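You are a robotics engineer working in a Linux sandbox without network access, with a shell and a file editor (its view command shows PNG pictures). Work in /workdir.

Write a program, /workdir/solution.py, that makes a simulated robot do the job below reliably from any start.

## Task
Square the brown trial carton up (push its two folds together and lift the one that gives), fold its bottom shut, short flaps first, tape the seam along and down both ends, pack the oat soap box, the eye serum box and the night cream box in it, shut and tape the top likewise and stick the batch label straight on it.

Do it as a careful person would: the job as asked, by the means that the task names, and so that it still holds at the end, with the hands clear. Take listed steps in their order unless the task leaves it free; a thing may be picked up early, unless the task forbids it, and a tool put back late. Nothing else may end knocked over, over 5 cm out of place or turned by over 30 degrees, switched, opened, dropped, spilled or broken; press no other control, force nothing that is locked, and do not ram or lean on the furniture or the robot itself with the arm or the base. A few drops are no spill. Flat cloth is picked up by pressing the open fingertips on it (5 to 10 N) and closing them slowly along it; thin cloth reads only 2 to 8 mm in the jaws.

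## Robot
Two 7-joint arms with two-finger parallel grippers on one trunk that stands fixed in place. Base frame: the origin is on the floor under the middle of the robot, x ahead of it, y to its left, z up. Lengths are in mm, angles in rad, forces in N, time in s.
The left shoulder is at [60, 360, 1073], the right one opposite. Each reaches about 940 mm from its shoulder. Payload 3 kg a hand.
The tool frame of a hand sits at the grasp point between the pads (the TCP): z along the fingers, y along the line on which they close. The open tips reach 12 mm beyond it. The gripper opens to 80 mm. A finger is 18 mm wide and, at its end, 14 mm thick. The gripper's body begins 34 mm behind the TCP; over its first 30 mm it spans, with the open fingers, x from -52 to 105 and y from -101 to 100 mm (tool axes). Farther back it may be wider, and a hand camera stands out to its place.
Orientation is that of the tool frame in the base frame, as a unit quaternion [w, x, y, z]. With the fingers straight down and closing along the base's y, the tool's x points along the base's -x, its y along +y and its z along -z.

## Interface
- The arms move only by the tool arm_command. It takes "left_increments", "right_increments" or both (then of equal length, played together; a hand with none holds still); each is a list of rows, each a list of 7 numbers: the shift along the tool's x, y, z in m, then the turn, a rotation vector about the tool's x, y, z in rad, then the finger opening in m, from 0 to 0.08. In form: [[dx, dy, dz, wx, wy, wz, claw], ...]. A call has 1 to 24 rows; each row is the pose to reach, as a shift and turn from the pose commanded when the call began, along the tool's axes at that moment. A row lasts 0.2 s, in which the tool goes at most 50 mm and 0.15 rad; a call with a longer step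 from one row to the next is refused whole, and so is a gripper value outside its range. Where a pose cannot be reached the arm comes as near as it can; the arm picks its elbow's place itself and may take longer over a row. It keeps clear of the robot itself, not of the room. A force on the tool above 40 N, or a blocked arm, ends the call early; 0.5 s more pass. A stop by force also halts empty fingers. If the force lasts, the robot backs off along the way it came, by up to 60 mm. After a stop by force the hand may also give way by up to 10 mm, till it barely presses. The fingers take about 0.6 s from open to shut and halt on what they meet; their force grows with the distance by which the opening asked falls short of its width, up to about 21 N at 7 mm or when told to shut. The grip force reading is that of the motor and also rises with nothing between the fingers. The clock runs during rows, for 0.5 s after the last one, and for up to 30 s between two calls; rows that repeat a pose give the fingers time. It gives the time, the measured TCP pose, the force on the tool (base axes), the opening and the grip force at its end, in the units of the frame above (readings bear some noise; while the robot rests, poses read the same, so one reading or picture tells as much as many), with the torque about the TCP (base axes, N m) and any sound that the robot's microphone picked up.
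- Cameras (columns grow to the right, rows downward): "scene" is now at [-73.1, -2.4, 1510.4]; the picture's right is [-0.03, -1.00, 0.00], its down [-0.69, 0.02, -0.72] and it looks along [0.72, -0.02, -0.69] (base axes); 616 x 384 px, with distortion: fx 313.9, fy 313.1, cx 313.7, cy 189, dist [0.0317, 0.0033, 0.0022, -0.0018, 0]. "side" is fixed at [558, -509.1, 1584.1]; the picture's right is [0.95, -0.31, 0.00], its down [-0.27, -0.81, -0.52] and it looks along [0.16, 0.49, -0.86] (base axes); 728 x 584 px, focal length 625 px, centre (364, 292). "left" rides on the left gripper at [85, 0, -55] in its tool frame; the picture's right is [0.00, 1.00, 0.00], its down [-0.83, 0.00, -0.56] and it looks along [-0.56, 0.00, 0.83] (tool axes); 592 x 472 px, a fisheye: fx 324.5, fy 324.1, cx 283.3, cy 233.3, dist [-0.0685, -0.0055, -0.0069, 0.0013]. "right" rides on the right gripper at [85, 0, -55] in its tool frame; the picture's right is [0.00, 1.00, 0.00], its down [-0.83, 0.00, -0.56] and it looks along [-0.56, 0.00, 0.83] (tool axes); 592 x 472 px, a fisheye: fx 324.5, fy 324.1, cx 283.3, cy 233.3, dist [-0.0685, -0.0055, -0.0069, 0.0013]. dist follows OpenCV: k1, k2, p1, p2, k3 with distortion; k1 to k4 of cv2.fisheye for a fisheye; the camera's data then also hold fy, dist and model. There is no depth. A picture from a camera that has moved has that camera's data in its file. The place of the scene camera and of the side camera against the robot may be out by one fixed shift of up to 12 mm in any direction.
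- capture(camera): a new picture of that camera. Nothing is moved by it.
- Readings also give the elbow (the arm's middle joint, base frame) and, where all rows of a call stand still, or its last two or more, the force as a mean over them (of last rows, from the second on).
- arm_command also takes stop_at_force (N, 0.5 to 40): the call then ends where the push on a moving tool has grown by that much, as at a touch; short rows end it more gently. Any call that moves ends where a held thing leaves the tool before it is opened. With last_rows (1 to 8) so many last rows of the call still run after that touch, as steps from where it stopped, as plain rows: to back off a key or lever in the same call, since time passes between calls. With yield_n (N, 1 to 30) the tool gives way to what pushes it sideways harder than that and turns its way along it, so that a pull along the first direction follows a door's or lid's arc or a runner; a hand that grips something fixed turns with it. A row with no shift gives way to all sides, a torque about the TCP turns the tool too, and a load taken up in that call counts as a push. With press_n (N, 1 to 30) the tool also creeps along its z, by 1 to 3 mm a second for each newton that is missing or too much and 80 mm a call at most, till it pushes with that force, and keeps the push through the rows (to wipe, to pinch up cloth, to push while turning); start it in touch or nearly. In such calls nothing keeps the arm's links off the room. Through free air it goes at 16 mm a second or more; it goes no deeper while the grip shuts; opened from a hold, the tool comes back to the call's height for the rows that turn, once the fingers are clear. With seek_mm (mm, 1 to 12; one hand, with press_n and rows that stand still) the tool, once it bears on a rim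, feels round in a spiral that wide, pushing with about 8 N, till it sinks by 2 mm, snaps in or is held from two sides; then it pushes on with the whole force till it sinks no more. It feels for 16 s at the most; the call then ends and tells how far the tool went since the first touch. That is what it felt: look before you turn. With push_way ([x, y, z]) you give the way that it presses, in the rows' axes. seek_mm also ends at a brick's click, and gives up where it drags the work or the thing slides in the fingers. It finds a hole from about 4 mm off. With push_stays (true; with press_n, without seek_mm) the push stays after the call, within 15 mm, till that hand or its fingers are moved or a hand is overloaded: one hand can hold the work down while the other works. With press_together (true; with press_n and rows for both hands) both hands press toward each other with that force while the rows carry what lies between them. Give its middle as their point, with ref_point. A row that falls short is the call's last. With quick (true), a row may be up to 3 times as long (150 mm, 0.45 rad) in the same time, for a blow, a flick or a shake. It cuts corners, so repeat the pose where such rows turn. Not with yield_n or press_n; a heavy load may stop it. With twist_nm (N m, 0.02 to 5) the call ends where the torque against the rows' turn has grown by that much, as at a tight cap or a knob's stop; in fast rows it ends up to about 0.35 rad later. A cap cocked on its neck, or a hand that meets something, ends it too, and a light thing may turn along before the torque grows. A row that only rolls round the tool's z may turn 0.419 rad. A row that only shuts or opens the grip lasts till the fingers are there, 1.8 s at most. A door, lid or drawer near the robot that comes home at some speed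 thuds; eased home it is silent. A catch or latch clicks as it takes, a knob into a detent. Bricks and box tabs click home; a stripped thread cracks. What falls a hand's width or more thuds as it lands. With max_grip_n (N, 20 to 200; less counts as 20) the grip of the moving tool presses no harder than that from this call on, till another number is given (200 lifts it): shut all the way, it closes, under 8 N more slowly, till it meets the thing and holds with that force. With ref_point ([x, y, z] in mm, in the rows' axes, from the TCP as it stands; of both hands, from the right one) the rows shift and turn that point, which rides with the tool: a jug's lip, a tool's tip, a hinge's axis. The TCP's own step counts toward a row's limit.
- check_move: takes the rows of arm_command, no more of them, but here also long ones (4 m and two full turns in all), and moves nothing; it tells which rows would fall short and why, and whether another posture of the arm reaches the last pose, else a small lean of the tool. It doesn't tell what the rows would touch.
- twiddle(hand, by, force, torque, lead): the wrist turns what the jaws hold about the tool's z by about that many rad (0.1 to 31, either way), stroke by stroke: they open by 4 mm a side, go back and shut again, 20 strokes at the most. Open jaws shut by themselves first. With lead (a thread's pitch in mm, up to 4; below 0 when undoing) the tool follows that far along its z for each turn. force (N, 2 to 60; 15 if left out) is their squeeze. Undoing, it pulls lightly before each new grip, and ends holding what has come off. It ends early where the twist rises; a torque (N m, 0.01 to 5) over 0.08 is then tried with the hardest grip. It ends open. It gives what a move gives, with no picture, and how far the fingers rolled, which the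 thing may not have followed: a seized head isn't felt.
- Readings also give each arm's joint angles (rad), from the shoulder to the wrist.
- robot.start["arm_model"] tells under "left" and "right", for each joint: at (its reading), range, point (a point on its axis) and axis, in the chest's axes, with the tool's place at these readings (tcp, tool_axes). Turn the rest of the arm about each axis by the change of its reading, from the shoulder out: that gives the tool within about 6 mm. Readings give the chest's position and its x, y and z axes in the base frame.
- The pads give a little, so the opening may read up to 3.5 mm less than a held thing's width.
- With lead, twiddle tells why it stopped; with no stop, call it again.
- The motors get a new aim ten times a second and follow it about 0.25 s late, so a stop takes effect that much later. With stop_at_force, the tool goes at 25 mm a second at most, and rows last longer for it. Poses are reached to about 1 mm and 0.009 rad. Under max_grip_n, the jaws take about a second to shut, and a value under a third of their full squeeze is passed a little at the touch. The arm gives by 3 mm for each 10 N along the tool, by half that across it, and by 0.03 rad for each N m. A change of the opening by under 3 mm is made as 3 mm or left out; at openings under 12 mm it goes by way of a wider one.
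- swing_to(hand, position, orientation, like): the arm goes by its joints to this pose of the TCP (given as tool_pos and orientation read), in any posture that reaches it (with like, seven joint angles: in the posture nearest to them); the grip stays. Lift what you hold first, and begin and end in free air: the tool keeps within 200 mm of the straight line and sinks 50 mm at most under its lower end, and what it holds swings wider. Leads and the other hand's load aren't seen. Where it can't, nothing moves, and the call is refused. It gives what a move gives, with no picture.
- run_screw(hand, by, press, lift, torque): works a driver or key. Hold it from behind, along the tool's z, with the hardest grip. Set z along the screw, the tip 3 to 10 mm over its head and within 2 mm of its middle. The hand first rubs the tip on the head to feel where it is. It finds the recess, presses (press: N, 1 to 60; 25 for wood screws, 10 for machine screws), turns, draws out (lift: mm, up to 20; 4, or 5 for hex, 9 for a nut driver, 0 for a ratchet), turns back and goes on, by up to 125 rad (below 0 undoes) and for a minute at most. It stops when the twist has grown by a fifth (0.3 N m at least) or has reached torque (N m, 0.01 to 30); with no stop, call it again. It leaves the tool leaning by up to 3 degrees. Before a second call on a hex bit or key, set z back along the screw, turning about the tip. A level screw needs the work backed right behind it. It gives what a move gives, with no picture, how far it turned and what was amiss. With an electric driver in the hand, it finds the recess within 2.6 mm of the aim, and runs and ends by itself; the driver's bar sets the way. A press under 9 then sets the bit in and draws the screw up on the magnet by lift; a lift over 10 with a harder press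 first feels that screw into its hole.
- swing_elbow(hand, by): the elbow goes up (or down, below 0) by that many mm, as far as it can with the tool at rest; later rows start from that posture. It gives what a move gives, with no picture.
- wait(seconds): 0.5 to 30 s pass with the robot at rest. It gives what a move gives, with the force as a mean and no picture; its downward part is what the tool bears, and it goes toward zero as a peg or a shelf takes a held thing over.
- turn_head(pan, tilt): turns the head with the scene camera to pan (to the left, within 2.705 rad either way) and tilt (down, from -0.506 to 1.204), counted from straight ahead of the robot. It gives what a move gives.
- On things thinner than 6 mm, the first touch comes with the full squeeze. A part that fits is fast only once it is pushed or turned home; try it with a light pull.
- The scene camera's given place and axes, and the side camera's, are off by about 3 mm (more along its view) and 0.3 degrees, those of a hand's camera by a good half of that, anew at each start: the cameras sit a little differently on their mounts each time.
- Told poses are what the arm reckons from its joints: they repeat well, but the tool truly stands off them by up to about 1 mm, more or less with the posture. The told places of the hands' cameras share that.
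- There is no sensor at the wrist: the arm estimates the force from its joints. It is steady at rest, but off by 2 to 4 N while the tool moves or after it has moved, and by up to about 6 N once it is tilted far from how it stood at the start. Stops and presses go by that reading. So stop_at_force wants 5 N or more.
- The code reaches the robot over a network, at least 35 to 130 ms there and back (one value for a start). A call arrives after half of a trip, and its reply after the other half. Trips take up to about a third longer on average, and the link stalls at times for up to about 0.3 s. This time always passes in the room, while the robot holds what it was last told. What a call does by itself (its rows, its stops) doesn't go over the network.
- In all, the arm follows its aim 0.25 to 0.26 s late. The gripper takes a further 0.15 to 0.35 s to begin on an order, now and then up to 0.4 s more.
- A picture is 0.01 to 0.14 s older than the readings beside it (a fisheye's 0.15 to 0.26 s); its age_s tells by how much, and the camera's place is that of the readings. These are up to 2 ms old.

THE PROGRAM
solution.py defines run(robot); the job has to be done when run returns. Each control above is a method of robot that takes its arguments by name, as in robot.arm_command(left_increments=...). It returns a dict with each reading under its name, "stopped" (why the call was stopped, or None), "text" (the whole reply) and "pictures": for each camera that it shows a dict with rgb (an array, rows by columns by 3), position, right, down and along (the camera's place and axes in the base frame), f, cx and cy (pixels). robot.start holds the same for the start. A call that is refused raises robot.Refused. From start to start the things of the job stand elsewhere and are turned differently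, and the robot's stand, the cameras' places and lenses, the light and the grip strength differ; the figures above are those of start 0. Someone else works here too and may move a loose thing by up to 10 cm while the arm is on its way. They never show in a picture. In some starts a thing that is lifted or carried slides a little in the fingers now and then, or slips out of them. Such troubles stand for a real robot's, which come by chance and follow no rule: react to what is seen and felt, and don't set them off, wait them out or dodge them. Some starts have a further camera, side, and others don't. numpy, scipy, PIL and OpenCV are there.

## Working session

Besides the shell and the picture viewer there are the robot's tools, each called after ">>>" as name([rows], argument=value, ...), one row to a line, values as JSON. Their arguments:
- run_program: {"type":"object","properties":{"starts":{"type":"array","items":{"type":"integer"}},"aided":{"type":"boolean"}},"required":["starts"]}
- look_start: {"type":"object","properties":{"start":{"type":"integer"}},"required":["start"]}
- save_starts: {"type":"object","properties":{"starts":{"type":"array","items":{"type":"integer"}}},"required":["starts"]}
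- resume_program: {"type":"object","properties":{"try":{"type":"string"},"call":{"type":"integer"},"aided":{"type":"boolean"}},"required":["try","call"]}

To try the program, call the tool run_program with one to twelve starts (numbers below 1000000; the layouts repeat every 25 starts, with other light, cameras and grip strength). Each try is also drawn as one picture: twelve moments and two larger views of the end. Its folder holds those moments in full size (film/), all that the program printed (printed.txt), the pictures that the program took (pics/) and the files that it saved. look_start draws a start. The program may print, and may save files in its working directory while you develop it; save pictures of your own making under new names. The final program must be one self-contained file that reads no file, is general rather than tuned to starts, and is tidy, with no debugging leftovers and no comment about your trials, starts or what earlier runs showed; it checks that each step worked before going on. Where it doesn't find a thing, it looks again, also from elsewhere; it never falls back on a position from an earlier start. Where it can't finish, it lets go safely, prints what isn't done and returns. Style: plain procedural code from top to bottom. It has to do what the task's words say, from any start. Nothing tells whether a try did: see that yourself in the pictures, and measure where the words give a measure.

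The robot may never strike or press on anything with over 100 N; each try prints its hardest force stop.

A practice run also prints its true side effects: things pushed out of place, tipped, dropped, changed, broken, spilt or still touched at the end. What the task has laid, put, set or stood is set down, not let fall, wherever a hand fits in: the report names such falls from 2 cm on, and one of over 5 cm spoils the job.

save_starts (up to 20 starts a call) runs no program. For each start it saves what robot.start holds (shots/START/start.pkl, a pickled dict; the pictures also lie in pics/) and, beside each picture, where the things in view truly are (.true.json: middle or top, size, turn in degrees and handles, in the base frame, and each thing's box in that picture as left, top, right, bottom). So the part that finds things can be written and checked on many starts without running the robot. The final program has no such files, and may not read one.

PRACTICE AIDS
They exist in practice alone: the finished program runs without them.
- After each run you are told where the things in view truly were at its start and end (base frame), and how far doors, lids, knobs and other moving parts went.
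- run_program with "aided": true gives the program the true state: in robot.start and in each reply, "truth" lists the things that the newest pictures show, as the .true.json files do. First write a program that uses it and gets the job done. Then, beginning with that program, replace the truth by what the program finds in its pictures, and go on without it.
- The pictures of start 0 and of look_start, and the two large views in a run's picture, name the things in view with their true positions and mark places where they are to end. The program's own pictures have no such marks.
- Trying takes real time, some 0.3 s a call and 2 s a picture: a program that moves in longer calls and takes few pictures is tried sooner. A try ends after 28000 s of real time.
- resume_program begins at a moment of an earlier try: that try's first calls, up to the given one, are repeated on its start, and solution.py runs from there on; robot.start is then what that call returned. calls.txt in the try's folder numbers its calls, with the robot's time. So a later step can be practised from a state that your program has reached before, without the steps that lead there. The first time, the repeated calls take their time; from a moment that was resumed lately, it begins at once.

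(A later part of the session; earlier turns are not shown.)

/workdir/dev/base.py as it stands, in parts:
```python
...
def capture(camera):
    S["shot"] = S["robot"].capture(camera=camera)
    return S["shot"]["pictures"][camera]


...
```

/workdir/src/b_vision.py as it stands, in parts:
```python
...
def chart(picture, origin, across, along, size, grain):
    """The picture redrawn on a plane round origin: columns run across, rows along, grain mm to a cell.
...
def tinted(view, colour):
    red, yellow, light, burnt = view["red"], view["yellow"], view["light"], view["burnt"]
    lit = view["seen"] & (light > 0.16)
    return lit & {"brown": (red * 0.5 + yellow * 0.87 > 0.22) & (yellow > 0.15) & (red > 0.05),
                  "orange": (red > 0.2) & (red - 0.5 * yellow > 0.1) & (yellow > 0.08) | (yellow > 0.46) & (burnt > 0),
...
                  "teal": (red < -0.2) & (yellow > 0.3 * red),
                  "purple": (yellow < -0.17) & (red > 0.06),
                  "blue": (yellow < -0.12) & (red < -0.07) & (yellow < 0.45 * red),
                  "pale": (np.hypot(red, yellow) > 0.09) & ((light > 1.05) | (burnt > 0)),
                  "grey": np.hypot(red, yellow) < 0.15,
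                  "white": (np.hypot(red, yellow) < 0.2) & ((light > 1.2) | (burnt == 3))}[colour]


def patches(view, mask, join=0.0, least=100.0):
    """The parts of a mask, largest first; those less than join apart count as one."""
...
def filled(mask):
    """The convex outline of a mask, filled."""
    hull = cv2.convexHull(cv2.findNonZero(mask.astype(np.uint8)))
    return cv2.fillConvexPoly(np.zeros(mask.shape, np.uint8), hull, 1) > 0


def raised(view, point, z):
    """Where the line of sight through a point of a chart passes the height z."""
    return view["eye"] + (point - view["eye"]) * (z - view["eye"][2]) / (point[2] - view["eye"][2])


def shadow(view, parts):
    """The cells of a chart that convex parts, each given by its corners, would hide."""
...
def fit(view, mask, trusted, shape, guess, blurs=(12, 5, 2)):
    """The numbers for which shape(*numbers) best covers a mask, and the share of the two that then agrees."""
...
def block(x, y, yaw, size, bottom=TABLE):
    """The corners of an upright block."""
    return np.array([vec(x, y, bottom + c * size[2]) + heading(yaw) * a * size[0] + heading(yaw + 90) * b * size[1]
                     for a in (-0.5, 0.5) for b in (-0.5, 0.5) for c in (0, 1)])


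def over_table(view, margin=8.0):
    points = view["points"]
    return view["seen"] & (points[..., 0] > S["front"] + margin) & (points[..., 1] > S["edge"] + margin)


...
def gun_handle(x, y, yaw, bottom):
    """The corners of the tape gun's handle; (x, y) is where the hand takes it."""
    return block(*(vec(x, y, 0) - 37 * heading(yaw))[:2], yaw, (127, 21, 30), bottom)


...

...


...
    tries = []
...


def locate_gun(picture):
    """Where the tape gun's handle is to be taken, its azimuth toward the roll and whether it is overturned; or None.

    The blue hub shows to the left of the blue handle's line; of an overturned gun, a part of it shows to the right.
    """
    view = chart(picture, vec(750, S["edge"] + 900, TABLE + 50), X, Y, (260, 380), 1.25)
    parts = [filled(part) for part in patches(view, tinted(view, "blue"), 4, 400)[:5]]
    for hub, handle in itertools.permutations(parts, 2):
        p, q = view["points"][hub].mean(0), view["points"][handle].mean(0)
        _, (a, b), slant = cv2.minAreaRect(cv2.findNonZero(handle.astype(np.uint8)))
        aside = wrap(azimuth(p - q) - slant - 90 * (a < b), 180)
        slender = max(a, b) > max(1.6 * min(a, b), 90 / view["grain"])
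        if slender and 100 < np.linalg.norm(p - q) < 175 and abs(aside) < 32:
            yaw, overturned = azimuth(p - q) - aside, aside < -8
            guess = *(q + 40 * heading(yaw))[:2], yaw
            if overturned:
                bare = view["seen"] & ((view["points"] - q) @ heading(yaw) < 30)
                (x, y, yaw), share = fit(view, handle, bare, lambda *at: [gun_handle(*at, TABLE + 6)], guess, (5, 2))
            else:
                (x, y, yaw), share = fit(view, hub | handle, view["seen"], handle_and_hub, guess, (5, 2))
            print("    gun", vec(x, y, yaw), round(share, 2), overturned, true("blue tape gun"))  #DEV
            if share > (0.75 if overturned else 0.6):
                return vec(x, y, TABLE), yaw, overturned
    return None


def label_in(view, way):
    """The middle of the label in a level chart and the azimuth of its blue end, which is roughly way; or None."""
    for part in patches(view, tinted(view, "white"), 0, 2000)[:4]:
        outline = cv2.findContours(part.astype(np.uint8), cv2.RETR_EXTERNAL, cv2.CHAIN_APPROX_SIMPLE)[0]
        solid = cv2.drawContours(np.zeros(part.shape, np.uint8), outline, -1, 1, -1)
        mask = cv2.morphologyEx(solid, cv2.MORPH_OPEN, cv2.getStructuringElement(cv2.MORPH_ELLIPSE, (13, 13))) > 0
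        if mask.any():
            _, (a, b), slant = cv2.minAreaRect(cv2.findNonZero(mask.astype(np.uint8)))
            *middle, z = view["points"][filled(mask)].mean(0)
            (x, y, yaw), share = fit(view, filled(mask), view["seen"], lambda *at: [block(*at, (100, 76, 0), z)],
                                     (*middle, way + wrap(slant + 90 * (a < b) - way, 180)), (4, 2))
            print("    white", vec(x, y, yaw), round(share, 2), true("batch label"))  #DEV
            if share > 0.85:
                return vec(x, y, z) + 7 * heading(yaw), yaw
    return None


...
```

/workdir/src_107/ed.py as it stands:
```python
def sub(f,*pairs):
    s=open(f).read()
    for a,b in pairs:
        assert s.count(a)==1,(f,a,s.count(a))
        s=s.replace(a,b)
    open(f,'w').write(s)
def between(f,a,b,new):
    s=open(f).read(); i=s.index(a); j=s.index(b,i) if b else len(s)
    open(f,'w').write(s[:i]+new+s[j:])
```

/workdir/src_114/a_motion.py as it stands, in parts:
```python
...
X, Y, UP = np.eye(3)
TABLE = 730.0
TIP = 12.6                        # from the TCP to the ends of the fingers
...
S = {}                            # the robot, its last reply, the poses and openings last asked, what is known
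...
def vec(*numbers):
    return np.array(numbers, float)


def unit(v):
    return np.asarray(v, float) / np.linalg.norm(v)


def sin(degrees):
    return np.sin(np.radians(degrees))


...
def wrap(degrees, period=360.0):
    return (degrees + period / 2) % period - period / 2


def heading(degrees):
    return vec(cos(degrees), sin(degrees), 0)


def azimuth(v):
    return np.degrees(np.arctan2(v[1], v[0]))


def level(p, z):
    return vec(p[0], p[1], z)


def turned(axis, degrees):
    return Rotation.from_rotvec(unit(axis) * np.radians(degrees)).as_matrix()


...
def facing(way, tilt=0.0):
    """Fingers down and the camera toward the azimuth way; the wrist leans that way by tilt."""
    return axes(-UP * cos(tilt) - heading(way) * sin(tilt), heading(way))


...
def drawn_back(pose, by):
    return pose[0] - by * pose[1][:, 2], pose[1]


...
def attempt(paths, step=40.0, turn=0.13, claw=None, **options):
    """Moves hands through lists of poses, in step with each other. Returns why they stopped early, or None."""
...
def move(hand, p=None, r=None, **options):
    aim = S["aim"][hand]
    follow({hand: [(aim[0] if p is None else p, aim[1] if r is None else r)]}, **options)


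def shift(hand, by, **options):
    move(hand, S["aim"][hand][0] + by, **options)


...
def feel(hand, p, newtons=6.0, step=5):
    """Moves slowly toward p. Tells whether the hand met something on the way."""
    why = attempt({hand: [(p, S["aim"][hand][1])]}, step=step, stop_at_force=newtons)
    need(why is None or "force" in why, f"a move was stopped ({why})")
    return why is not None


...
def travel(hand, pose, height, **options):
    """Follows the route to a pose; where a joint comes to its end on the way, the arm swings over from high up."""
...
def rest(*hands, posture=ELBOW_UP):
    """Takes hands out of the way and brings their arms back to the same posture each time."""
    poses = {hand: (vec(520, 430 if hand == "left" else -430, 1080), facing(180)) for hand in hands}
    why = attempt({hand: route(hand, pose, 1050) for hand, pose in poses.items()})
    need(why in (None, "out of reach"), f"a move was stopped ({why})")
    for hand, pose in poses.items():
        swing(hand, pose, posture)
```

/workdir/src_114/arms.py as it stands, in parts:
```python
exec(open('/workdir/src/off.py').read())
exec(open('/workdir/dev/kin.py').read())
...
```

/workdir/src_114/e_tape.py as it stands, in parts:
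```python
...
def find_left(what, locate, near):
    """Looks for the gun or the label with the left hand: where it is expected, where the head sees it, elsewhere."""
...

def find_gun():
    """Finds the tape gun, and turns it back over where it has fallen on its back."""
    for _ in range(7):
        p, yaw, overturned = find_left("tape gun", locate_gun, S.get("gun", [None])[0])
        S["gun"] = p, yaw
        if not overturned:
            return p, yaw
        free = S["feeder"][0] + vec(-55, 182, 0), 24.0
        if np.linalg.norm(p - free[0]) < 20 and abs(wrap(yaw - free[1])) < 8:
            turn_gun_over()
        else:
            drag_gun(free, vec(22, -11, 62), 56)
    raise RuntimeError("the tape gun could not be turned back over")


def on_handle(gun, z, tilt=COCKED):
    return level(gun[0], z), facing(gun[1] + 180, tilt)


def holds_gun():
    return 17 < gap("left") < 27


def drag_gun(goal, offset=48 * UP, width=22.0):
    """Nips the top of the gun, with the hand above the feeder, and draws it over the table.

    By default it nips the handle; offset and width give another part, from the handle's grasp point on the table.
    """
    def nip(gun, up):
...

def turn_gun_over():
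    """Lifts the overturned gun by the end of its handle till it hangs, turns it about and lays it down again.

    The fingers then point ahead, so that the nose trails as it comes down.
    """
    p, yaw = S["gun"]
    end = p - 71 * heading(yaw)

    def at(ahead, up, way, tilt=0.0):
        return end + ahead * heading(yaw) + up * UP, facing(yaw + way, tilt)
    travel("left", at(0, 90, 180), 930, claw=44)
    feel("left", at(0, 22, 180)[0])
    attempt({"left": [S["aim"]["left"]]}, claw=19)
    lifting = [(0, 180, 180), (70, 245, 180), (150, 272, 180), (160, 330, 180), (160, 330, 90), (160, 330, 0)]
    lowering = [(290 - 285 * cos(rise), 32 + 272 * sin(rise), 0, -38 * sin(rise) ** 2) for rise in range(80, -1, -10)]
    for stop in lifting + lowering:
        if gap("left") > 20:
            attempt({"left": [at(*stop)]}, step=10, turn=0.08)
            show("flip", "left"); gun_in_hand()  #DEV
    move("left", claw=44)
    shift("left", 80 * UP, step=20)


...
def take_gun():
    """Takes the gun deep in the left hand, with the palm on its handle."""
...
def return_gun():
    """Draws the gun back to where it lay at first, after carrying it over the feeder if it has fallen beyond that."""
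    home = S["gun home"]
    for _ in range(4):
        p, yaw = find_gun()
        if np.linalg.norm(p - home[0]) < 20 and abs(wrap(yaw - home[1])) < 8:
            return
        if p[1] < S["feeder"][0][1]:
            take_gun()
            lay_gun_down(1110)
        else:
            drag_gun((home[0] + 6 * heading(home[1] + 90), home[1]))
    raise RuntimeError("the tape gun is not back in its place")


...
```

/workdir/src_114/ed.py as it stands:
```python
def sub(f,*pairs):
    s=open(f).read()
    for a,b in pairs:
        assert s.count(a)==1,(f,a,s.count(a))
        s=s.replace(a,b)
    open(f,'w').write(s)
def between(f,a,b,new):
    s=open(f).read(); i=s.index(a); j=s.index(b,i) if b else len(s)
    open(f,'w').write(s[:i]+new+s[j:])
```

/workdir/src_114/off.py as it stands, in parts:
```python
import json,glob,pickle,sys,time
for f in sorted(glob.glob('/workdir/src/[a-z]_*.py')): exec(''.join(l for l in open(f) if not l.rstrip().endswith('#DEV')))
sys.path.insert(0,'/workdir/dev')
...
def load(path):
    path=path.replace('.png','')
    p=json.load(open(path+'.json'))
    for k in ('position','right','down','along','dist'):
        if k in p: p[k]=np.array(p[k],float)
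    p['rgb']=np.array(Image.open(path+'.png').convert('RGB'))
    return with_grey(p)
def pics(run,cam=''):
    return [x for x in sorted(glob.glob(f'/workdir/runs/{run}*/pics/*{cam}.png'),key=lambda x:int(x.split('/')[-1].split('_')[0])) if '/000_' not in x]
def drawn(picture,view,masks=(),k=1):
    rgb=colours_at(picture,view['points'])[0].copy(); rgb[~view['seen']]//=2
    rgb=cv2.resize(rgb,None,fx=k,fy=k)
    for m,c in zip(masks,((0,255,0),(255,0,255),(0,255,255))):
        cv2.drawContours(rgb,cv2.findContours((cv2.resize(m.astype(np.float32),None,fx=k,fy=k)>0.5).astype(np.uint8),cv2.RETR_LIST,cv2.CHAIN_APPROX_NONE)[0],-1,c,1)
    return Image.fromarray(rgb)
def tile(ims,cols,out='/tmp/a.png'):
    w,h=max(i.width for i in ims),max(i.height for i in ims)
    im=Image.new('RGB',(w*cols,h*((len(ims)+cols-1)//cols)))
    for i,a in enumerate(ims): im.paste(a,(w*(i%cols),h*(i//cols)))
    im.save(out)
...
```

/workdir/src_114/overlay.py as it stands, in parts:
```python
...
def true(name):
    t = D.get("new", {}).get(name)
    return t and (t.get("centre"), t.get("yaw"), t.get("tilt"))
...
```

View /tmp/a.png

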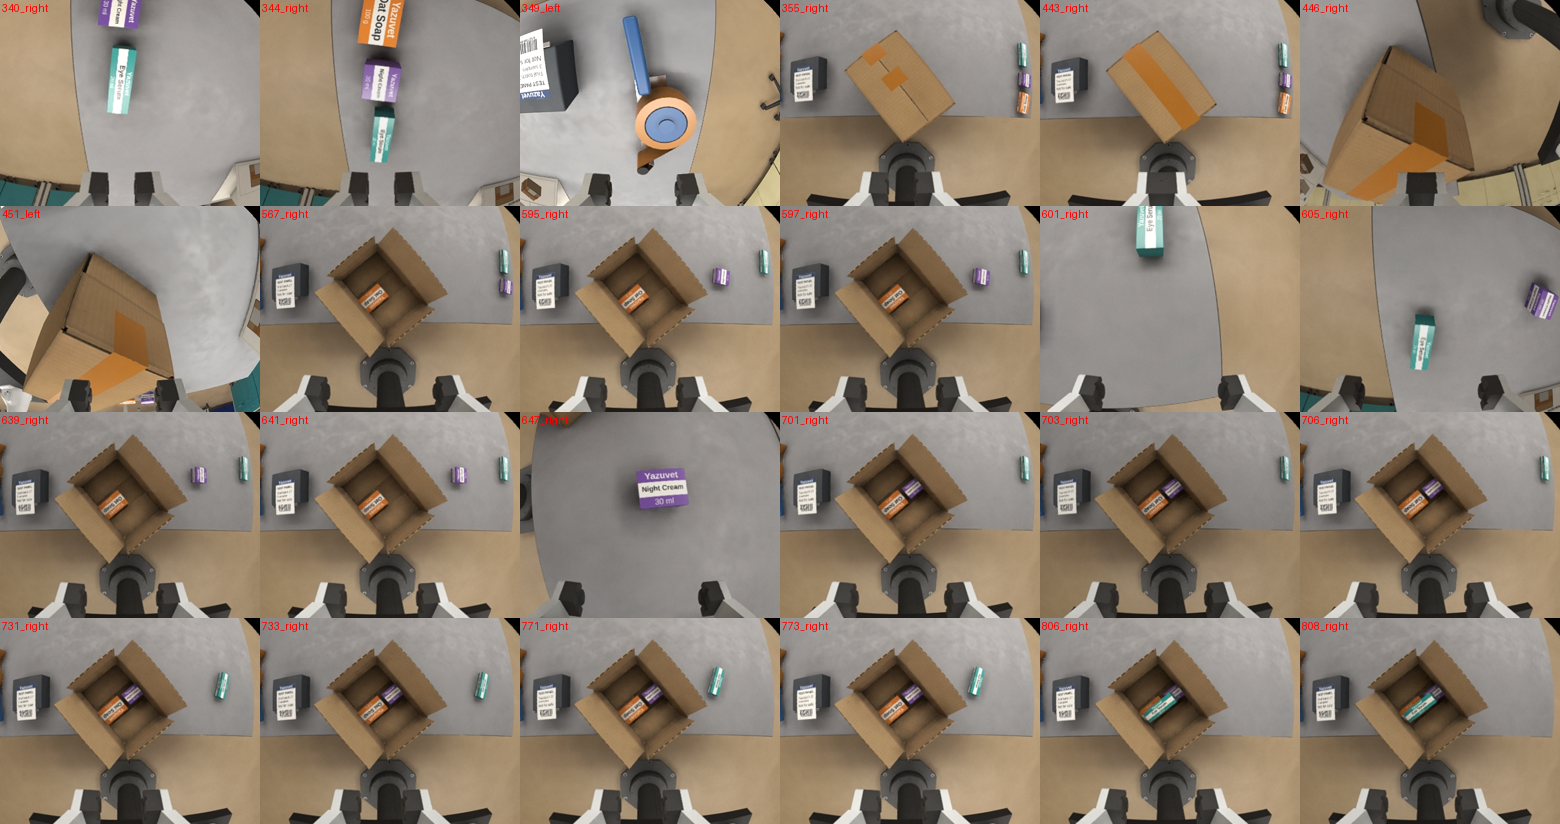

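```bash
cd /workdir/src; cat > /tmp/e2.py <<'E'
s=open('b_vision.py').read()
s=s.replace('''                  "teal":''','''                  "tape": (red > 0.36) & (yellow > 0.5),
                  "teal":''',1)
a=s.index('def locate_gun(picture):'); b=s.index('def label_in(')
s=s[:a]+'''def gun_on_edge(x, y, yaw, side):
    """The handle, roll and tape of a gun on edge, with the roll over (x, y) and its plate to the left (1) or right."""
    rise, hub = (6.3, 56) if side > 0 else (20.5, 52)
    r = turned(UP, yaw) @ turned(Y, -rise) @ turned(X, 90 * side)
    outlines = [52 * heading(way) for way in range(0, 360, 20)], [vec(44, 28, 0), vec(113, -56, 0), vec(98, -66, 0)]
    parts = [block(-125, -25.5, 0, (127, 21, 30), -15),
             *[np.array([p + half * UP for p in outline for half in (-24, 24)]) for outline in outlines]]
    return [vec(x, y, TABLE + hub) + part @ r.T for part in parts]


def edge_gun_in(view, blue):
    """A gun that stands on edge, as (place of its roll, azimuth, angle by which it is rolled); or None."""
    tries = []
    for handle, tape in itertools.product(blue[:3], patches(view, tinted(view, "tape"), 10, 2500)[:3]):
        p, q = view["points"][tape].mean(0), view["points"][handle].mean(0)
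        for side in (1, -1) if 80 < np.linalg.norm(p - q) < 260 else ():
            guess = *raised(view, q + 130 * unit(p - q), TABLE + 60)[:2], azimuth(p - q)
            (x, y, yaw), share = fit(view, handle | tape, view["seen"], lambda *at: gun_on_edge(*at, side), guess)
            print("    edge", vec(x, y, yaw), side, round(share, 2))  #DEV
            tries.append((share, (vec(x, y, TABLE), yaw, 90 * side)))
    share, gun = max(tries, key=lambda result: result[0], default=(0, None))
    return gun if share > 0.75 else None


'''+s[a:]
open('b_vision.py','w').write(s)
E
python3 /tmp/e2.py; cat > /tmp/t8.py <<'E'
exec(open('/workdir/src/off.py').read())
ims=[]
for run,edge,names in (('114_start707',-425,'245_left 282_left 285_left 288_scene 291_left 294_left 297_left 300_left'),('114_start528',-525,'577_left 602_left 605_left 608_scene 611_left 614_left 617_left 620_left')):
    S['edge']=edge; S['front']=550
    for n in names.split():
        p=load(f'/workdir/runs/{run}/pics/{n}')
        view = chart(p, vec(750, S["edge"] + 900, TABLE + 50), X, Y, (260, 380), 1.25)
        blue = [filled(part) for part in patches(view, tinted(view, "blue"), 4, 400)[:5]]
        tries=[]; t0=time.time()
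        for handle, tape in itertools.product(blue[:3], patches(view, tinted(view, "tape"), 10, 2500)[:3]):
            a, q = view["points"][tape].mean(0), view["points"][handle].mean(0)
            for side in (1, -1) if 80 < np.linalg.norm(a - q) < 260 else ():
                guess = *raised(view, q + 130 * unit(a - q), TABLE + 60)[:2], azimuth(a - q)
                v, share = fit(view, handle | tape, view["seen"], lambda *at: gun_on_edge(*at, side), guess)
                tries.append((round(float(share),2),side,v))
        tries.sort(key=lambda t:-t[0]); print(run[-3:],n,tries,round(time.time()-t0,1),locate_gun(p))
        m=[tinted(view,'tape')|tinted(view,'blue')]+([shadow(view,gun_on_edge(*tries[0][2],tries[0][1]))] if tries else [])
        im=drawn(p,view,m).crop((0,170,370,560)).resize((300,316)); ImageDraw.Draw(im).text((2,2),f"{run[-3:]} {n}",fill=(255,0,0)); ims.append(im)
tile(ims,4)
E
python3 /tmp/t8.py
```

```text
707 245_left [] 0.0 (array([715.3, 634.8, 730. ]), np.float64(11.103845706371507), np.False_)
707 282_left [(0.84, -1, array([643.2, 641.6,  70.4])), (0.72, 1, array([653.3, 686.2,  70.9])), (0.36, 1, array([625. , 657.3, 132.6])), (0.29, -1, array([687.7, 565.6, 133.5]))] 1.1 None
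707 285_left [(0.82, -1, array([647.6, 637.3,  68.2])), (0.6, 1, array([664.3, 678.2,  70.5]))] 0.3 None
707 288_scene [(0.59, 1, array([728.4, 738. ,  45.1])), (0.54, 1, array([630.3, 567.1,  61.1])), (0.48, -1, array([784.9, 795.8,  46. ])), (0.42, -1, array([623. , 565.6,  61.1]))] 1.1 None
707 291_left [(0.84, -1, array([648.3, 640.7,  69.3])), (0.55, 1, array([675.7, 715.2,  71.8]))] 0.4 None
707 294_left [(0.67, -1, array([649.8, 632.3,  67.6])), (0.57, 1, array([708.9, 715.5,  59. ])), (0.53, 1, array([702.6, 706.5,  65.4])), (0.46, -1, array([733.8, 747.5,  54.1]))] 1.0 None
707 297_left [(0.77, -1, array([647.9, 668.8,  72. ])), (0.74, 1, array([650.8, 686.8,  72.1])), (0.35, 1, array([620.1, 652.4, 134.4])), (0.27, -1, array([687. , 563. , 133.4]))] 1.0 None
707 300_left [(0.89, -1, array([648.6, 637.6,  68.2])), (0.52, 1, array([681. , 708.6,  69.9]))] 0.5 None
528 577_left [] 0.0 (array([766.6, 532.2, 730. ]), np.float64(11.215331713414194), np.False_)
528 602_left [(0.55, 1, array([775.8, 465.1,  10.6])), (0.49, -1, array([814. , 469.8,   9.3])), (0.35, 1, array([792.2, 467. ,  94.7])), (0.24, -1, array([789.5, 454.6,  99.4]))] 1.2 None
528 605_left [(0.54, 1, array([767.9, 448.9,  -0.5])), (0.37, -1, array([813. , 448.1,  -1.7]))] 0.6 None
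528 608_scene [(0.51, 1, array([788.8, 473.7,  15.9])), (0.41, -1, array([742. , 453.4,  14.6]))] 0.5 None
528 611_left [(0.65, 1, array([761.2, 452.2,   2.7])), (0.56, -1, array([812.6, 453.9,   2.3])), (0.28, 1, array([779.2, 458.1, 105.1])), (0.24, -1, array([784.4, 440.4, 107.4]))] 1.0 None
528 614_left [(0.59, 1, array([775.8, 452.3,   1.1])), (0.54, -1, array([812.7, 449.8,  -0.6])), (0.32, 1, array([778.7, 450.8, 106. ])), (0.31, -1, array([780.1, 440.1, 106.2]))] 1.0 None
528 617_left [(0.72, 1, array([813.7, 452.5,   1.3])), (0.69, -1, array([812.7, 452.5,   0.4]))] 0.4 None
528 620_left [(0.55, 1, array([774.6, 464.2,  10.3])), (0.49, -1, array([814. , 469.3,   9.1])), (0.33, 1, array([789.8, 468.1,  96.9])), (0.23, -1, array([788.7, 452.5, 100.1]))] 1.1 None
```

View /tmp/a.png

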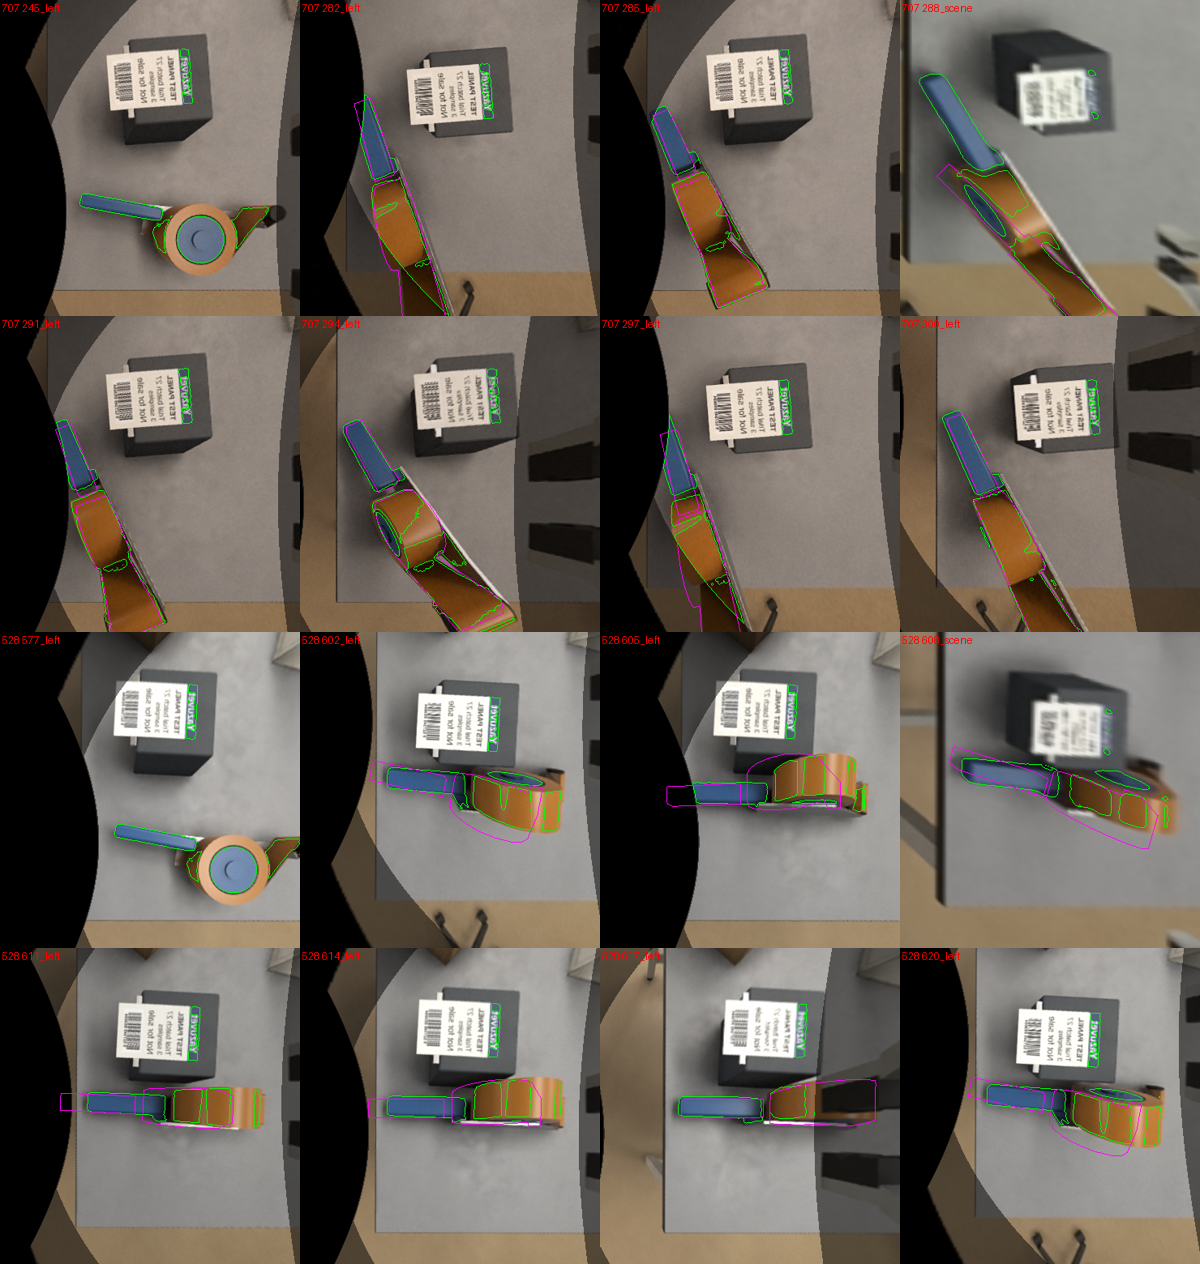

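```bash
cd /workdir/src; cat > /tmp/e3.py <<'E'
s=open('b_vision.py').read()
a=s.index('def edge_gun_in(view, blue):'); b=s.index('def label_in(')
s=s[:a]+'''def edge_gun_in(view, blue):
    """A gun that stands on edge, as (place of its roll, azimuth, angle by which it is rolled); or None."""
    mask = tinted(view, "blue") | tinted(view, "tape") | tinted(view, "brown") & over_table(view)
    mask = cv2.morphologyEx(mask.astype(np.uint8), cv2.MORPH_CLOSE, np.ones((9, 9), np.uint8)) > 0
    tries = []
    for handle, side, back in itertools.product(blue[:2], (1, -1), (0, 180)):
        _, (a, b), slant = cv2.minAreaRect(cv2.findNonZero(handle.astype(np.uint8)))
        yaw = wrap(slant + 90 * (a < b) + back)
        at = *(raised(view, view["points"][handle].mean(0), TABLE + 30) + 118 * heading(yaw))[:2], yaw
        drawn = shadow(view, gun_on_edge(*at, side)) > 0.5
        if (drawn & mask).sum() > 0.5 * drawn.sum():
            near = view["seen"] & (cv2.dilate(drawn.astype(np.uint8), np.ones((61, 61), np.uint8)) > 0)
            (x, y, yaw), share = fit(view, mask, near, lambda *at: gun_on_edge(*at, side), at, (8, 3))
            print("    edge", vec(x, y, yaw), side, round(share, 2))  #DEV
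            tries.append((share, (vec(x, y, TABLE), yaw, 90 * side)))
    share, gun = max(tries, key=lambda result: result[0], default=(0, None))
    return gun if share > 0.75 else None


def flat_gun_in(view, blue):
    """A gun that lies flat, as (place where its handle is taken, azimuth, angle by which it is rolled); or None.

    The blue hub shows to the left of the blue handle's line; of an overturned gun, a part of it shows to the right.
    """
    for hub, handle in itertools.permutations(blue, 2):
        p, q = view["points"][hub].mean(0), view["points"][handle].mean(0)
        _, (a, b), slant = cv2.minAreaRect(cv2.findNonZero(handle.astype(np.uint8)))
        aside = wrap(azimuth(p - q) - slant - 90 * (a < b), 180)
        slender = max(a, b) > max(1.6 * min(a, b), 90 / view["grain"])
        if slender and 100 < np.linalg.norm(p - q) < 175 and abs(aside) < 32:
            yaw, overturned = azimuth(p - q) - aside, aside < -8
            guess = *(q + 40 * heading(yaw))[:2], yaw
            if overturned:
                bare = view["seen"] & ((view["points"] - q) @ heading(yaw) < 30)
                (x, y, yaw), share = fit(view, handle, bare, lambda *at: [gun_handle(*at, TABLE + 6)], guess, (5, 2))
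            else:
                (x, y, yaw), share = fit(view, hub | handle, view["seen"], handle_and_hub, guess, (5, 2))
            print("    gun", vec(x, y, yaw), round(share, 2), overturned, true("blue tape gun"))  #DEV
            if share > (0.75 if overturned else 0.6):
                return vec(x, y, TABLE), yaw, 180 * overturned
    return None


def locate_gun(picture):
    """The tape gun's place, its azimuth toward the roll and how far it is rolled from lying on its plate; or None."""
    view = chart(picture, vec(750, S["edge"] + 900, TABLE + 50), X, Y, (260, 380), 1.25)
    blue = [filled(part) for part in patches(view, tinted(view, "blue"), 4, 400)[:5]]
    flat = flat_gun_in(view, blue)
    return flat if flat and not flat[2] else edge_gun_in(view, blue) or flat


'''+s[b:]
open('b_vision.py','w').write(s)
E
python3 /tmp/e3.py; cat > /tmp/t8.py <<'E'
src=open('/workdir/src/off.py').read().replace("if not l.rstrip().endswith('#DEV')","if not l.rstrip().endswith('#DEV') or '\"    edge\"' in l")
exec(src)
for run,edge,names in (('114_start707',-425,'245_left 282_left 285_left 288_scene 291_left 294_left 297_left 300_left'),('114_start528',-525,'577_left 602_left 605_left 608_scene 611_left 614_left 617_left 620_left')):
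    S['edge']=edge; S['front']=550
    for n in names.split():
        p=load(f'/workdir/runs/{run}/pics/{n}')
        view = chart(p, vec(750, S["edge"] + 900, TABLE + 50), X, Y, (260, 380), 1.25)
        blue = [filled(part) for part in patches(view, tinted(view, "blue"), 4, 400)[:5]]
        t0=time.time(); g=edge_gun_in(view,blue)
        print(run[-3:],n,g and (g[0][:2],round(g[1]),g[2]),round(time.time()-t0,1),flat_gun_in(view,blue) is not None)
E
python3 /tmp/t8.py; cd ../runs; grep -l " True " */log.txt 2>/dev/null | xargs grep -c "    gun .* True" | grep -v ":0" | tail -20
```

```text
    edge [784.4 665.1  19. ] 1 0.58
707 245_left None 0.2 True
    edge [647.  667.   69.9] 1 0.73
    edge [642.9 639.7  68.8] -1 0.73
707 282_left None 0.4 False
    edge [657.1 657.5  67.5] 1 0.66
    edge [654.2 647.9  66.4] -1 0.74
707 285_left None 0.3 False
    edge [663.1 646.4  67.2] 1 0.74
    edge [658.3 639.8  65.7] -1 0.62
    edge [722.6 770.   79.3] 1 0.51
    edge [713.6 733.1  69.7] -1 0.48
    edge [ 634.7  608.4 -119.4] -1 0.66
707 288_scene None 1.0 False
    edge [659.7 669.2  68.3] 1 0.68
    edge [655.7 658.5  68.3] -1 0.65
707 291_left None 0.4 False
    edge [670.2 665.1  67.3] 1 0.64
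    edge [664.8 653.5  65.3] -1 0.72
    edge [717.5 772.9  81.1] 1 0.46
    edge [ 646.6  622.9 -114.8] 1 0.71
    edge [704.4 716.2  69.1] -1 0.52
707 294_left None 0.9 False
    edge [644.4 667.2  70.9] 1 0.72
    edge [642.4 646.7  70. ] -1 0.71
707 297_left None 0.3 False
    edge [662.2 670.4  69.5] 1 0.68
    edge [648.  633.7  66.8] -1 0.58
707 300_left None 0.4 False
    edge [870.  701.4  98.6] 1 0.5
    edge [863.9 702.6  95.6] -1 0.47
    edge [836.2 562.8  19.3] 1 0.58
    edge [854.6 557.1  13.6] -1 0.52
528 577_left None 0.7 True
    edge [812.2 455.    3. ] 1 0.81
    edge [815.8 455.5   4.5] -1 0.68
    edge [ 806.9  452.8 -176.4] 1 0.67
    edge [ 746.   434.  -159.5] -1 0.46
528 602_left (array([812.2, 455. ]), 3, 90) 0.6 False
    edge [810.  447.4   0.7] 1 0.85
    edge [819.4 449.1   0.3] -1 0.59
528 605_left (array([810. , 447.4]), 1, 90) 0.3 False
    edge [817.6 457.5   4.7] 1 0.86
    edge [824.4 458.    6.4] -1 0.64
    edge [ 782.4  446.3 -161.9] -1 0.56
528 608_scene (array([817.6, 457.5]), 5, 90) 0.5 False
    edge [812.3 451.6   2. ] 1 0.84
    edge [811.4 451.9   2.1] -1 0.78
528 611_left (array([812.3, 451.6]), 2, 90) 0.3 False
    edge [812.9 448.7   0.9] 1 0.79
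    edge [811.8 448.6  -0. ] -1 0.73
528 614_left (array([812.9, 448.7]), 1, 90) 0.3 False
    edge [810.  448.6   0.7] 1 0.74
528 617_left None 0.2 False
    edge [812.3 455.5   3.2] 1 0.81
    edge [815.7 456.5   4.9] -1 0.7
    edge [ 806.1  454.  -175.5] 1 0.65
    edge [ 745.4  435.2 -160.6] -1 0.48
528 620_left (array([812.3, 455.5]), 3, 90) 0.6 False
093_start210/log.txt:2
094_start210/log.txt:2
095_start101/log.txt:2
096_start101/log.txt:2
099_start304/log.txt:2
100_start0/log.txt:6
100_start3/log.txt:3
```

```bash
cd /workdir/src; PYTHONPATH=. python3 - <<'E'
from ed import *
sub('b_vision.py',('''    mask = tinted(view, "blue") | tinted(view, "tape") | tinted(view, "brown") & over_table(view)
''','''    table = over_table(view) & (view["points"][..., 1] < S["edge"] + 1150)
    mask = tinted(view, "blue") | tinted(view, "tape") | tinted(view, "brown") & table
'''))
E
python3 /tmp/t8.py | grep -v "^    edge.* 0\.[45]"; cat > /tmp/t9.py <<'E'
exec(open('/workdir/src/off.py').read())
import re,os
from multiprocessing import Pool
cv2.setNumThreads(1)
def one(f):
    p=load(f); run=f.split('/')[3]; st=int(run.split('start')[1])%25
    if st not in EDGE: return None
    S['front'],S['edge']=EDGE[st]
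    view = chart(p, vec(750, S["edge"] + 900, TABLE + 50), X, Y, (260, 380), 1.25)
    blue = [filled(part) for part in patches(view, tinted(view, "blue"), 4, 400)[:5]]
    flat=flat_gun_in(view,blue); e=edge_gun_in(view,blue)
    return f[14:],flat and int(flat[2]),e and int(e[2])
EDGE={}
for l in glob.glob('/workdir/runs/1[01]*/log.txt'):
    m=re.search(r'   table (\S+) (\S+)',open(l).read())
    if m: EDGE[int(l.split('start')[1].split('/')[0])%25]=tuple(map(float,m.groups()))
F=[f for r in ('093_start210','094_start210','095_start101','096_start101','099_start304','100_start0','100_start3','113_start430','113_start432','113_start434','113_start438') for f in pics(r,'left')+pics(r,'scene')]
R=[r for r in Pool(os.cpu_count()).map(one,F) if r]
import collections; print(collections.Counter(r[1:] for r in R)); print([r for r in R if r[2] and r[1]!=0]); print(EDGE[7],EDGE[3])
E
python3 /tmp/t9.py
```

```text
707 245_left None 0.2 True
    edge [646.3 665.8  70.1] 1 0.78
    edge [640.5 636.2  69.5] -1 0.9
707 282_left (array([640.5, 636.2]), 69, -90) 0.3 False
    edge [657.2 657.7  67.5] 1 0.66
    edge [647.8 636.5  67. ] -1 0.82
707 285_left (array([647.8, 636.5]), 67, -90) 0.3 False
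    edge [661.9 643.4  67. ] 1 0.74
    edge [640.3 615.7  66.6] -1 0.85
    edge [714.5 713.5  62.1] 1 0.63
    edge [ 634.7  608.1 -119.5] -1 0.66
707 288_scene (array([640.3, 615.7]), 67, -90) 0.8 False
    edge [658.8 667.3  68.3] 1 0.69
    edge [647.3 640.4  68.5] -1 0.85
707 291_left (array([647.3, 640.4]), 68, -90) 0.3 False
    edge [665.  655.9  67.1] 1 0.64
    edge [647.3 629.7  66.4] -1 0.81
    edge [ 646.3  622.3 -114.9] 1 0.71
707 294_left (array([647.3, 629.7]), 66, -90) 0.5 False
    edge [643.2 664.5  71.1] 1 0.79
    edge [641.5 646.8  70.5] -1 0.87
707 297_left (array([641.5, 646.8]), 71, -90) 0.3 False
    edge [661.7 667.4  68.5] 1 0.73
    edge [646.  634.   67.6] -1 0.9
707 300_left (array([646., 634.]), 68, -90) 0.3 False
528 577_left None 0.4 True
    edge [812.2 455.    3. ] 1 0.81
    edge [815.8 455.5   4.5] -1 0.68
    edge [ 806.9  452.8 -176.4] 1 0.67
528 602_left (array([812.2, 455. ]), 3, 90) 0.5 False
    edge [810.  447.4   0.7] 1 0.85
528 605_left (array([810. , 447.4]), 1, 90) 0.2 False
    edge [817.6 457.5   4.7] 1 0.86
    edge [824.4 458.    6.4] -1 0.64
528 608_scene (array([817.6, 457.5]), 5, 90) 0.4 False
    edge [812.3 451.6   2. ] 1 0.84
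    edge [811.4 451.9   2.1] -1 0.78
528 611_left (array([812.3, 451.6]), 2, 90) 0.2 False
    edge [812.9 448.7   0.9] 1 0.79
    edge [811.8 448.6  -0. ] -1 0.73
528 614_left (array([812.9, 448.7]), 1, 90) 0.2 False
    edge [810.  448.6   0.7] 1 0.74
528 617_left None 0.2 False
    edge [812.3 455.5   3.2] 1 0.81
    edge [815.7 456.5   4.9] -1 0.7
    edge [ 806.1  454.  -175.5] 1 0.65
528 620_left (array([812.3, 455.5]), 3, 90) 0.6 False
Counter({(None, None): 172, (0, None): 85, (180, None): 29, (0, 90): 11, (None, -90): 1, (None, 90): 1})
[('099_start304/pics/303_scene.png', None, -90), ('113_start438/pics/630_scene.png', None, 90)]
(568.0, -422.0) (604.0, -518.0)
```

```bash
cd /workdir/src; cat > /tmp/e4.py <<'E'
s=open('e_tape.py').read()
a=s.index('def find_gun():'); b=s.index('def on_handle(')
s=s[:a]+'''def find_gun():
    """Finds the tape gun, and lays it back on its plate where it has fallen on its back or on edge."""
    for _ in range(12):
        expected = S.get("gun", [None])[0]
        p, yaw, rolled = find_left("tape gun", locate_gun, expected)
        S["gun"], feeder = (p, yaw), S["feeder"][0]
        if not rolled:
            return p, yaw
        if expected is None or np.linalg.norm(p - expected) > 25:
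            continue      # it is looked at from right above before the hand goes down
        if rolled == 180:
            free, nip = (feeder + vec(-55, 182, 0), 24.0), (vec(22, -11, 62), 56)
        else:
            free, nip = (vec(S["front"] + 190, feeder[1] + 190 - 60 * sin(rolled), TABLE), 20 - rolled / 9), (92 * UP, 53)
        if not gun_lies_at(free) and (rolled == 180 or p[1] > feeder[1]):
            drag_gun(free, *nip)
        elif rolled == 180:
            turn_gun_over()
        else:
            push_gun_over(yaw + rolled)
    raise RuntimeError("the tape gun could not be laid back on its plate")


def gun_lies_at(place):
    return np.linalg.norm(S["gun"][0] - place[0]) < 20 and abs(wrap(S["gun"][1] - place[1])) < 8


'''+s[b:]
s=s.replace('''def turn_gun_over():''','''def push_gun_over(way):
    """Pushes the top of the roll toward the azimuth way, so that a gun on edge comes down on its plate."""
    p, yaw = S["gun"]
    start, end = [level(p + by * heading(way), TABLE + 84 + TIP) for by in (-62, 40)]
    travel("left", (start + 80 * UP, facing(yaw + 180)), 930, claw=0)
    if not feel("left", start):
        attempt({"left": [(end, facing(yaw + 180))]}, step=5)
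        S["gun"] = p + 60 * heading(way) - 80 * heading(yaw), yaw
    shift("left", 80 * UP, step=20)


def turn_gun_over():''')
s=s.replace('''        p, yaw = find_gun()
        if np.linalg.norm(p - home[0]) < 20 and abs(wrap(yaw - home[1])) < 8:
            return
''','''        p, _ = find_gun()
        if gun_lies_at(home):
            return
''')
open('e_tape.py','w').write(s)
E
python3 /tmp/e4.py; grep -n "take_gun" ../runs/113_start43[248]/log.txt | head -6; cat trace.txt | tr '\n' ' '
cat > /tmp/edge.txt <<'E'
import itertools
def state(tag):
    S["robot"].capture(camera="scene"); print("  STATE", tag, true("blue tape gun"), true("label feeder"))
for roll_by, z in ((80, 110), (-80, 110), (-70, 100), (72, 100)):
    DROP = True; take_gun()
    p, r = S["aim"]["left"]; ax = heading(S["gun"][1])
    q = p + vec(0, 25 if roll_by > 0 else 40, 0); R = turned(ax, roll_by) @ r
    print("  roll", attempt({"left": [(q, R), (level(q, TABLE + z + (15 if roll_by > 0 else 0)), R)]}, step=12, turn=0.1))
    move("left", claw=80); S["held"]["left"] = None
    attempt({"left": [drawn_back(S["aim"]["left"], 60), (drawn_back(S["aim"]["left"], 60)[0] + 150 * UP, R)]}, step=20)
    rest("left"); state(f"dropped {roll_by}")
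    try: find_gun()
    except RuntimeError as e: print("  FAIL", e)
    rest("left"); state("righted")
    return_gun(); rest("left"); state("returned")
E
echo push_gun_over >> trace.txt; PEEK=0 ./mk.py dev "$(cat /tmp/edge.txt)" 113_start432 take_gun
```

```text
../runs/113_start432/log.txt:113:> take_gun @186 t=428
../runs/113_start432/log.txt:278:> take_gun @480 t=1096
../runs/113_start434/log.txt:113:> take_gun @190 t=434
../runs/113_start434/log.txt:281:> take_gun @488 t=1110
../runs/113_start438/log.txt:117:> take_gun @191 t=455
../runs/113_start438/log.txt:312:> take_gun @547 t=1251
fetch_carton pop_open bend_square tumble slide_by_flap slide_by_ends take_gun tack_flaps tape_seam lay_gun_down take_box stow resume 113_start432 call 186
```

>>> resume_program(try="113_start432", call=186, aided=true)

```text
start 432: the program ran to its end; ended at 515 s after 56 calls; force stops 0; side effects: none; picture: runs/115_start432/film.png
truly, at the start (base frame, mm): brown trial carton middle [714.0, 209.0, 732.0], turned -89.0 degrees; oat soap box middle [626.0, -234.0, 745.0], turned -31.0 degrees; brown trial carton inside top [669.0, 208.0, 808.0], turned -89.0 degrees; eye serum box middle [840.0, -170.0, 747.0], turned -99.0 degrees; night cream box middle [629.0, -118.0, 750.0], turned -146.0 degrees; batch label middle [713.0, 453.0, 805.0], turned -94.0 degrees; brown trial carton left bottom flap middle [628.0, 242.0, 738.0], turned to 0.0 degrees (shut 90.0, open 0.0); brown trial carton front bottom flap middle [625.0, 207.0, 732.0], turned to 0.0 degrees (shut 90.0, open 0.0); brown trial carton right bottom flap middle [633.0, 22.0, 734.0], turned to -0.0 degrees (shut 90.0, open 0.0); brown trial carton back bottom flap middle [628.0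, 57.0, 741.0], turned to 0.0 degrees (shut 90.0, open 0.0); brown trial carton left wall middle [713.0, 244.0, 738.0], turned to 2.0 degrees (shut 90.0, open 0.0); label feeder middle [739.0, 451.0, 767.0], turned -94.0 degrees; brown trial carton back wall middle [717.0, 59.0, 741.0], turned to 178.0 degrees (shut 90.0, open 0.0); brown trial carton left top flap middle [798.0, 246.0, 738.0], turned to 0.0 degrees (shut 90.0, open 0.0); brown trial carton front top flap middle [802.0, 211.0, 732.0], turned to 0.0 degrees (shut 90.0, open 0.0); brown trial carton back top flap middle [806.0, 61.0, 741.0], turned to 0.0 degrees (shut 90.0, open 0.0)
truly, at the end (base frame, mm): brown trial carton middle [605.0, 117.0, 856.0], turned -141.0 degrees; oat soap box middle [611.0, -360.0, 745.0], turned 0.0 degrees; brown trial carton inside top [654.0, 58.0, 901.0], turned -141.0 degrees; eye serum box middle [809.0, -360.0, 747.0], turned -180.0 degrees; night cream box middle [702.0, -359.0, 750.0], turned 180.0 degrees; batch label middle [713.0, 420.0, 805.0], turned -89.0 degrees; blue tape gun middle [804.0, 606.0, 776.0], turned 17.0 degrees; label feeder middle [739.0, 420.0, 767.0], turned -89.0 degrees; brown trial carton front bottom flap middle [622.0, 97.0, 935.0], turned to 43.9 degrees (shut 90.0, open 0.0); brown trial carton back bottom flap middle [682.0, 15.0, 935.0], turned to 43.9 degrees (shut 90.0, open 0.0); brown trial carton right bottom flap middle [596.0, 8.0, 903.0], turned to 90.6 degrees (shut 90.0, open 0.0); brown trial carton left bottom flap middle [708.0, 104.0, 904.0], turned to 88.4 degrees (shut 90.0, open 0.0); brown trial carton right wall middle [565.0, -15.0, 856.0], turned to 87.9 degrees (shut 90.0, open 0.0); brown trial carton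 back wall middle [699.0, -5.0, 856.0], turned to 92.1 degrees (shut 90.0, open 0.0); brown trial carton left wall middle [739.0, 127.0, 856.0], turned to 87.9 degrees (shut 90.0, open 0.0)
truly, parts that move: brown trial carton left bottom flap turns from 90 (shut) to 0 (open) degrees: 0 at the start, 0 to 149.9 on the way, 88.4 at the end; brown trial carton front bottom flap turns from 90 (shut) to 0 (open) degrees: 0 at the start, -75.8 to 79.9 on the way, 43.9 at the end; brown trial carton right bottom flap turns from 90 (shut) to 0 (open) degrees: -0 at the start, -0 to 154.5 on the way, 90.6 at the end; brown trial carton back bottom flap turns from 90 (shut) to 0 (open) degrees: 0 at the start, -74.4 to 79.7 on the way, 43.9 at the end; brown trial carton left wall turns from 90 (shut) to 0 (open) degrees: 2 at the start, 2 to 135 on the way, 87.9 at the end; brown trial carton back wall turns from 90 (shut) to 0 (open) degrees: 178 at the start, 45 to 178 on the way, 92.1 at the end; brown trial carton left top flap turns from 90 (shut) to 0 (open) degrees: 0 at the start, 0 to 0 on the way, 0 at the end; brown trial carton front top flap turns from 90 (shut) to 0 (open) degrees: 0 at the start, -0.1 to 0.8 on the way, 0.7 at the end

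END @242 t=515.2 real=64
```

```bash
cd /workdir/runs; cut -c1-200 115_start432/log.txt | tail -40; ls 115_start432/pics
```

```text
> take_gun @186 t=428
    white [699.4 453.9  -4.3] 0.96 ([713.0, 453.0, 805.0], -94.0, 0)
    white [706.5 454.6  -4.4] 0.95 ([713.0, 453.0, 805.0], -94.0, 0)
    gun [706.2 591.2  10.6] 0.82 False None
    gun [717.5 594.9  10.5] 0.94 False ([764.0, 619.0, 759.0], 10.0, 0)
    [nip] @201 l [717.4 594.8 778.2] e[-0.1 -0.1  0.2] F[-0.1 -1.3 -1.6] g21.9
    gun [716.6 636.8  10.7] 0.94 False ([763.0, 661.0, 759.0], 10.0, 0)
    [deep] @210 l [716.8 637.  744.4] e[0.2 0.2 0.1] F[-0.7  0.1  0.4] g39.8
        gun in hand [-50.9  17.5  -7.9] [array([ 42. ,   0.5, -20.1])] droop 7.9
  roll None
  STATE dropped 80 None ([739.0, 420.0, 767.0], -89.0, 0)
    edge [842.3 609.8  14.1] 1 0.87
    edge [841.8 610.2  12.9] -1 0.83
    edge [842.9 616.6  16.6] 1 0.86
    edge [853.5 619.4  15.9] -1 0.62
   !! 229 ['left hand out of reach, approached as far as the arm can: row 7 (row 7: the arm is stretched; short by 21.0 mm and 0.0 rad)']
   !! 232 ['left hand out of reach, approached as far as the arm can: row 4 (row 4: the arm is stretched; short by 19.0 mm and 0.0 rad)']
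  FAIL a move was stopped (out of reach)
  STATE righted None ([739.0, 420.0, 767.0], -89.0, 0)
    edge [843.3 616.6  16.7] 1 0.86
    edge [848.6 618.   16. ] -1 0.65
   !! 239 ['left hand out of reach, approached as far as the arm can: row 7 (row 7: the arm is stretched; short by 22.0 mm and 0.0 rad)']
   !! 242 ['left hand out of reach, approached as far as the arm can: row 4 (row 4: the arm is stretched; short by 19.0 mm and 0.0 rad)']
DEV EXC 242     ~~~~~~^^^^^^^^^^^^^^^^^^^^^^^^^^^^^^^^^^^^^^^^^^^^^^^^^
  File "solution.py", line 286, in travel
    need(why is None, f"a move was stopped ({why})")
    ~~~~^^^^^^^^^^^^^^^^^^^^^^^^^^^^^^^^^^^^^^^^^^^^
  File "solution.py", line 172, in need
    raise RuntimeError(trouble)
RuntimeError: a move was stopped (out of reach)

END @242 t=515.2 real=64
225_right.json
225_right.png
228_scene.json
228_scene.png
231_left.json
231_left.png
234_scene.json
234_scene.png
237_left.json
237_left.png
246_left.json
246_left.png
255_scene.json
255_scene.png
262_scene.json
262_scene.png
265_left.json
265_left.png
268_left.json
268_left.png
275_scene.json
275_scene.png
278_left.json
278_left.png
```

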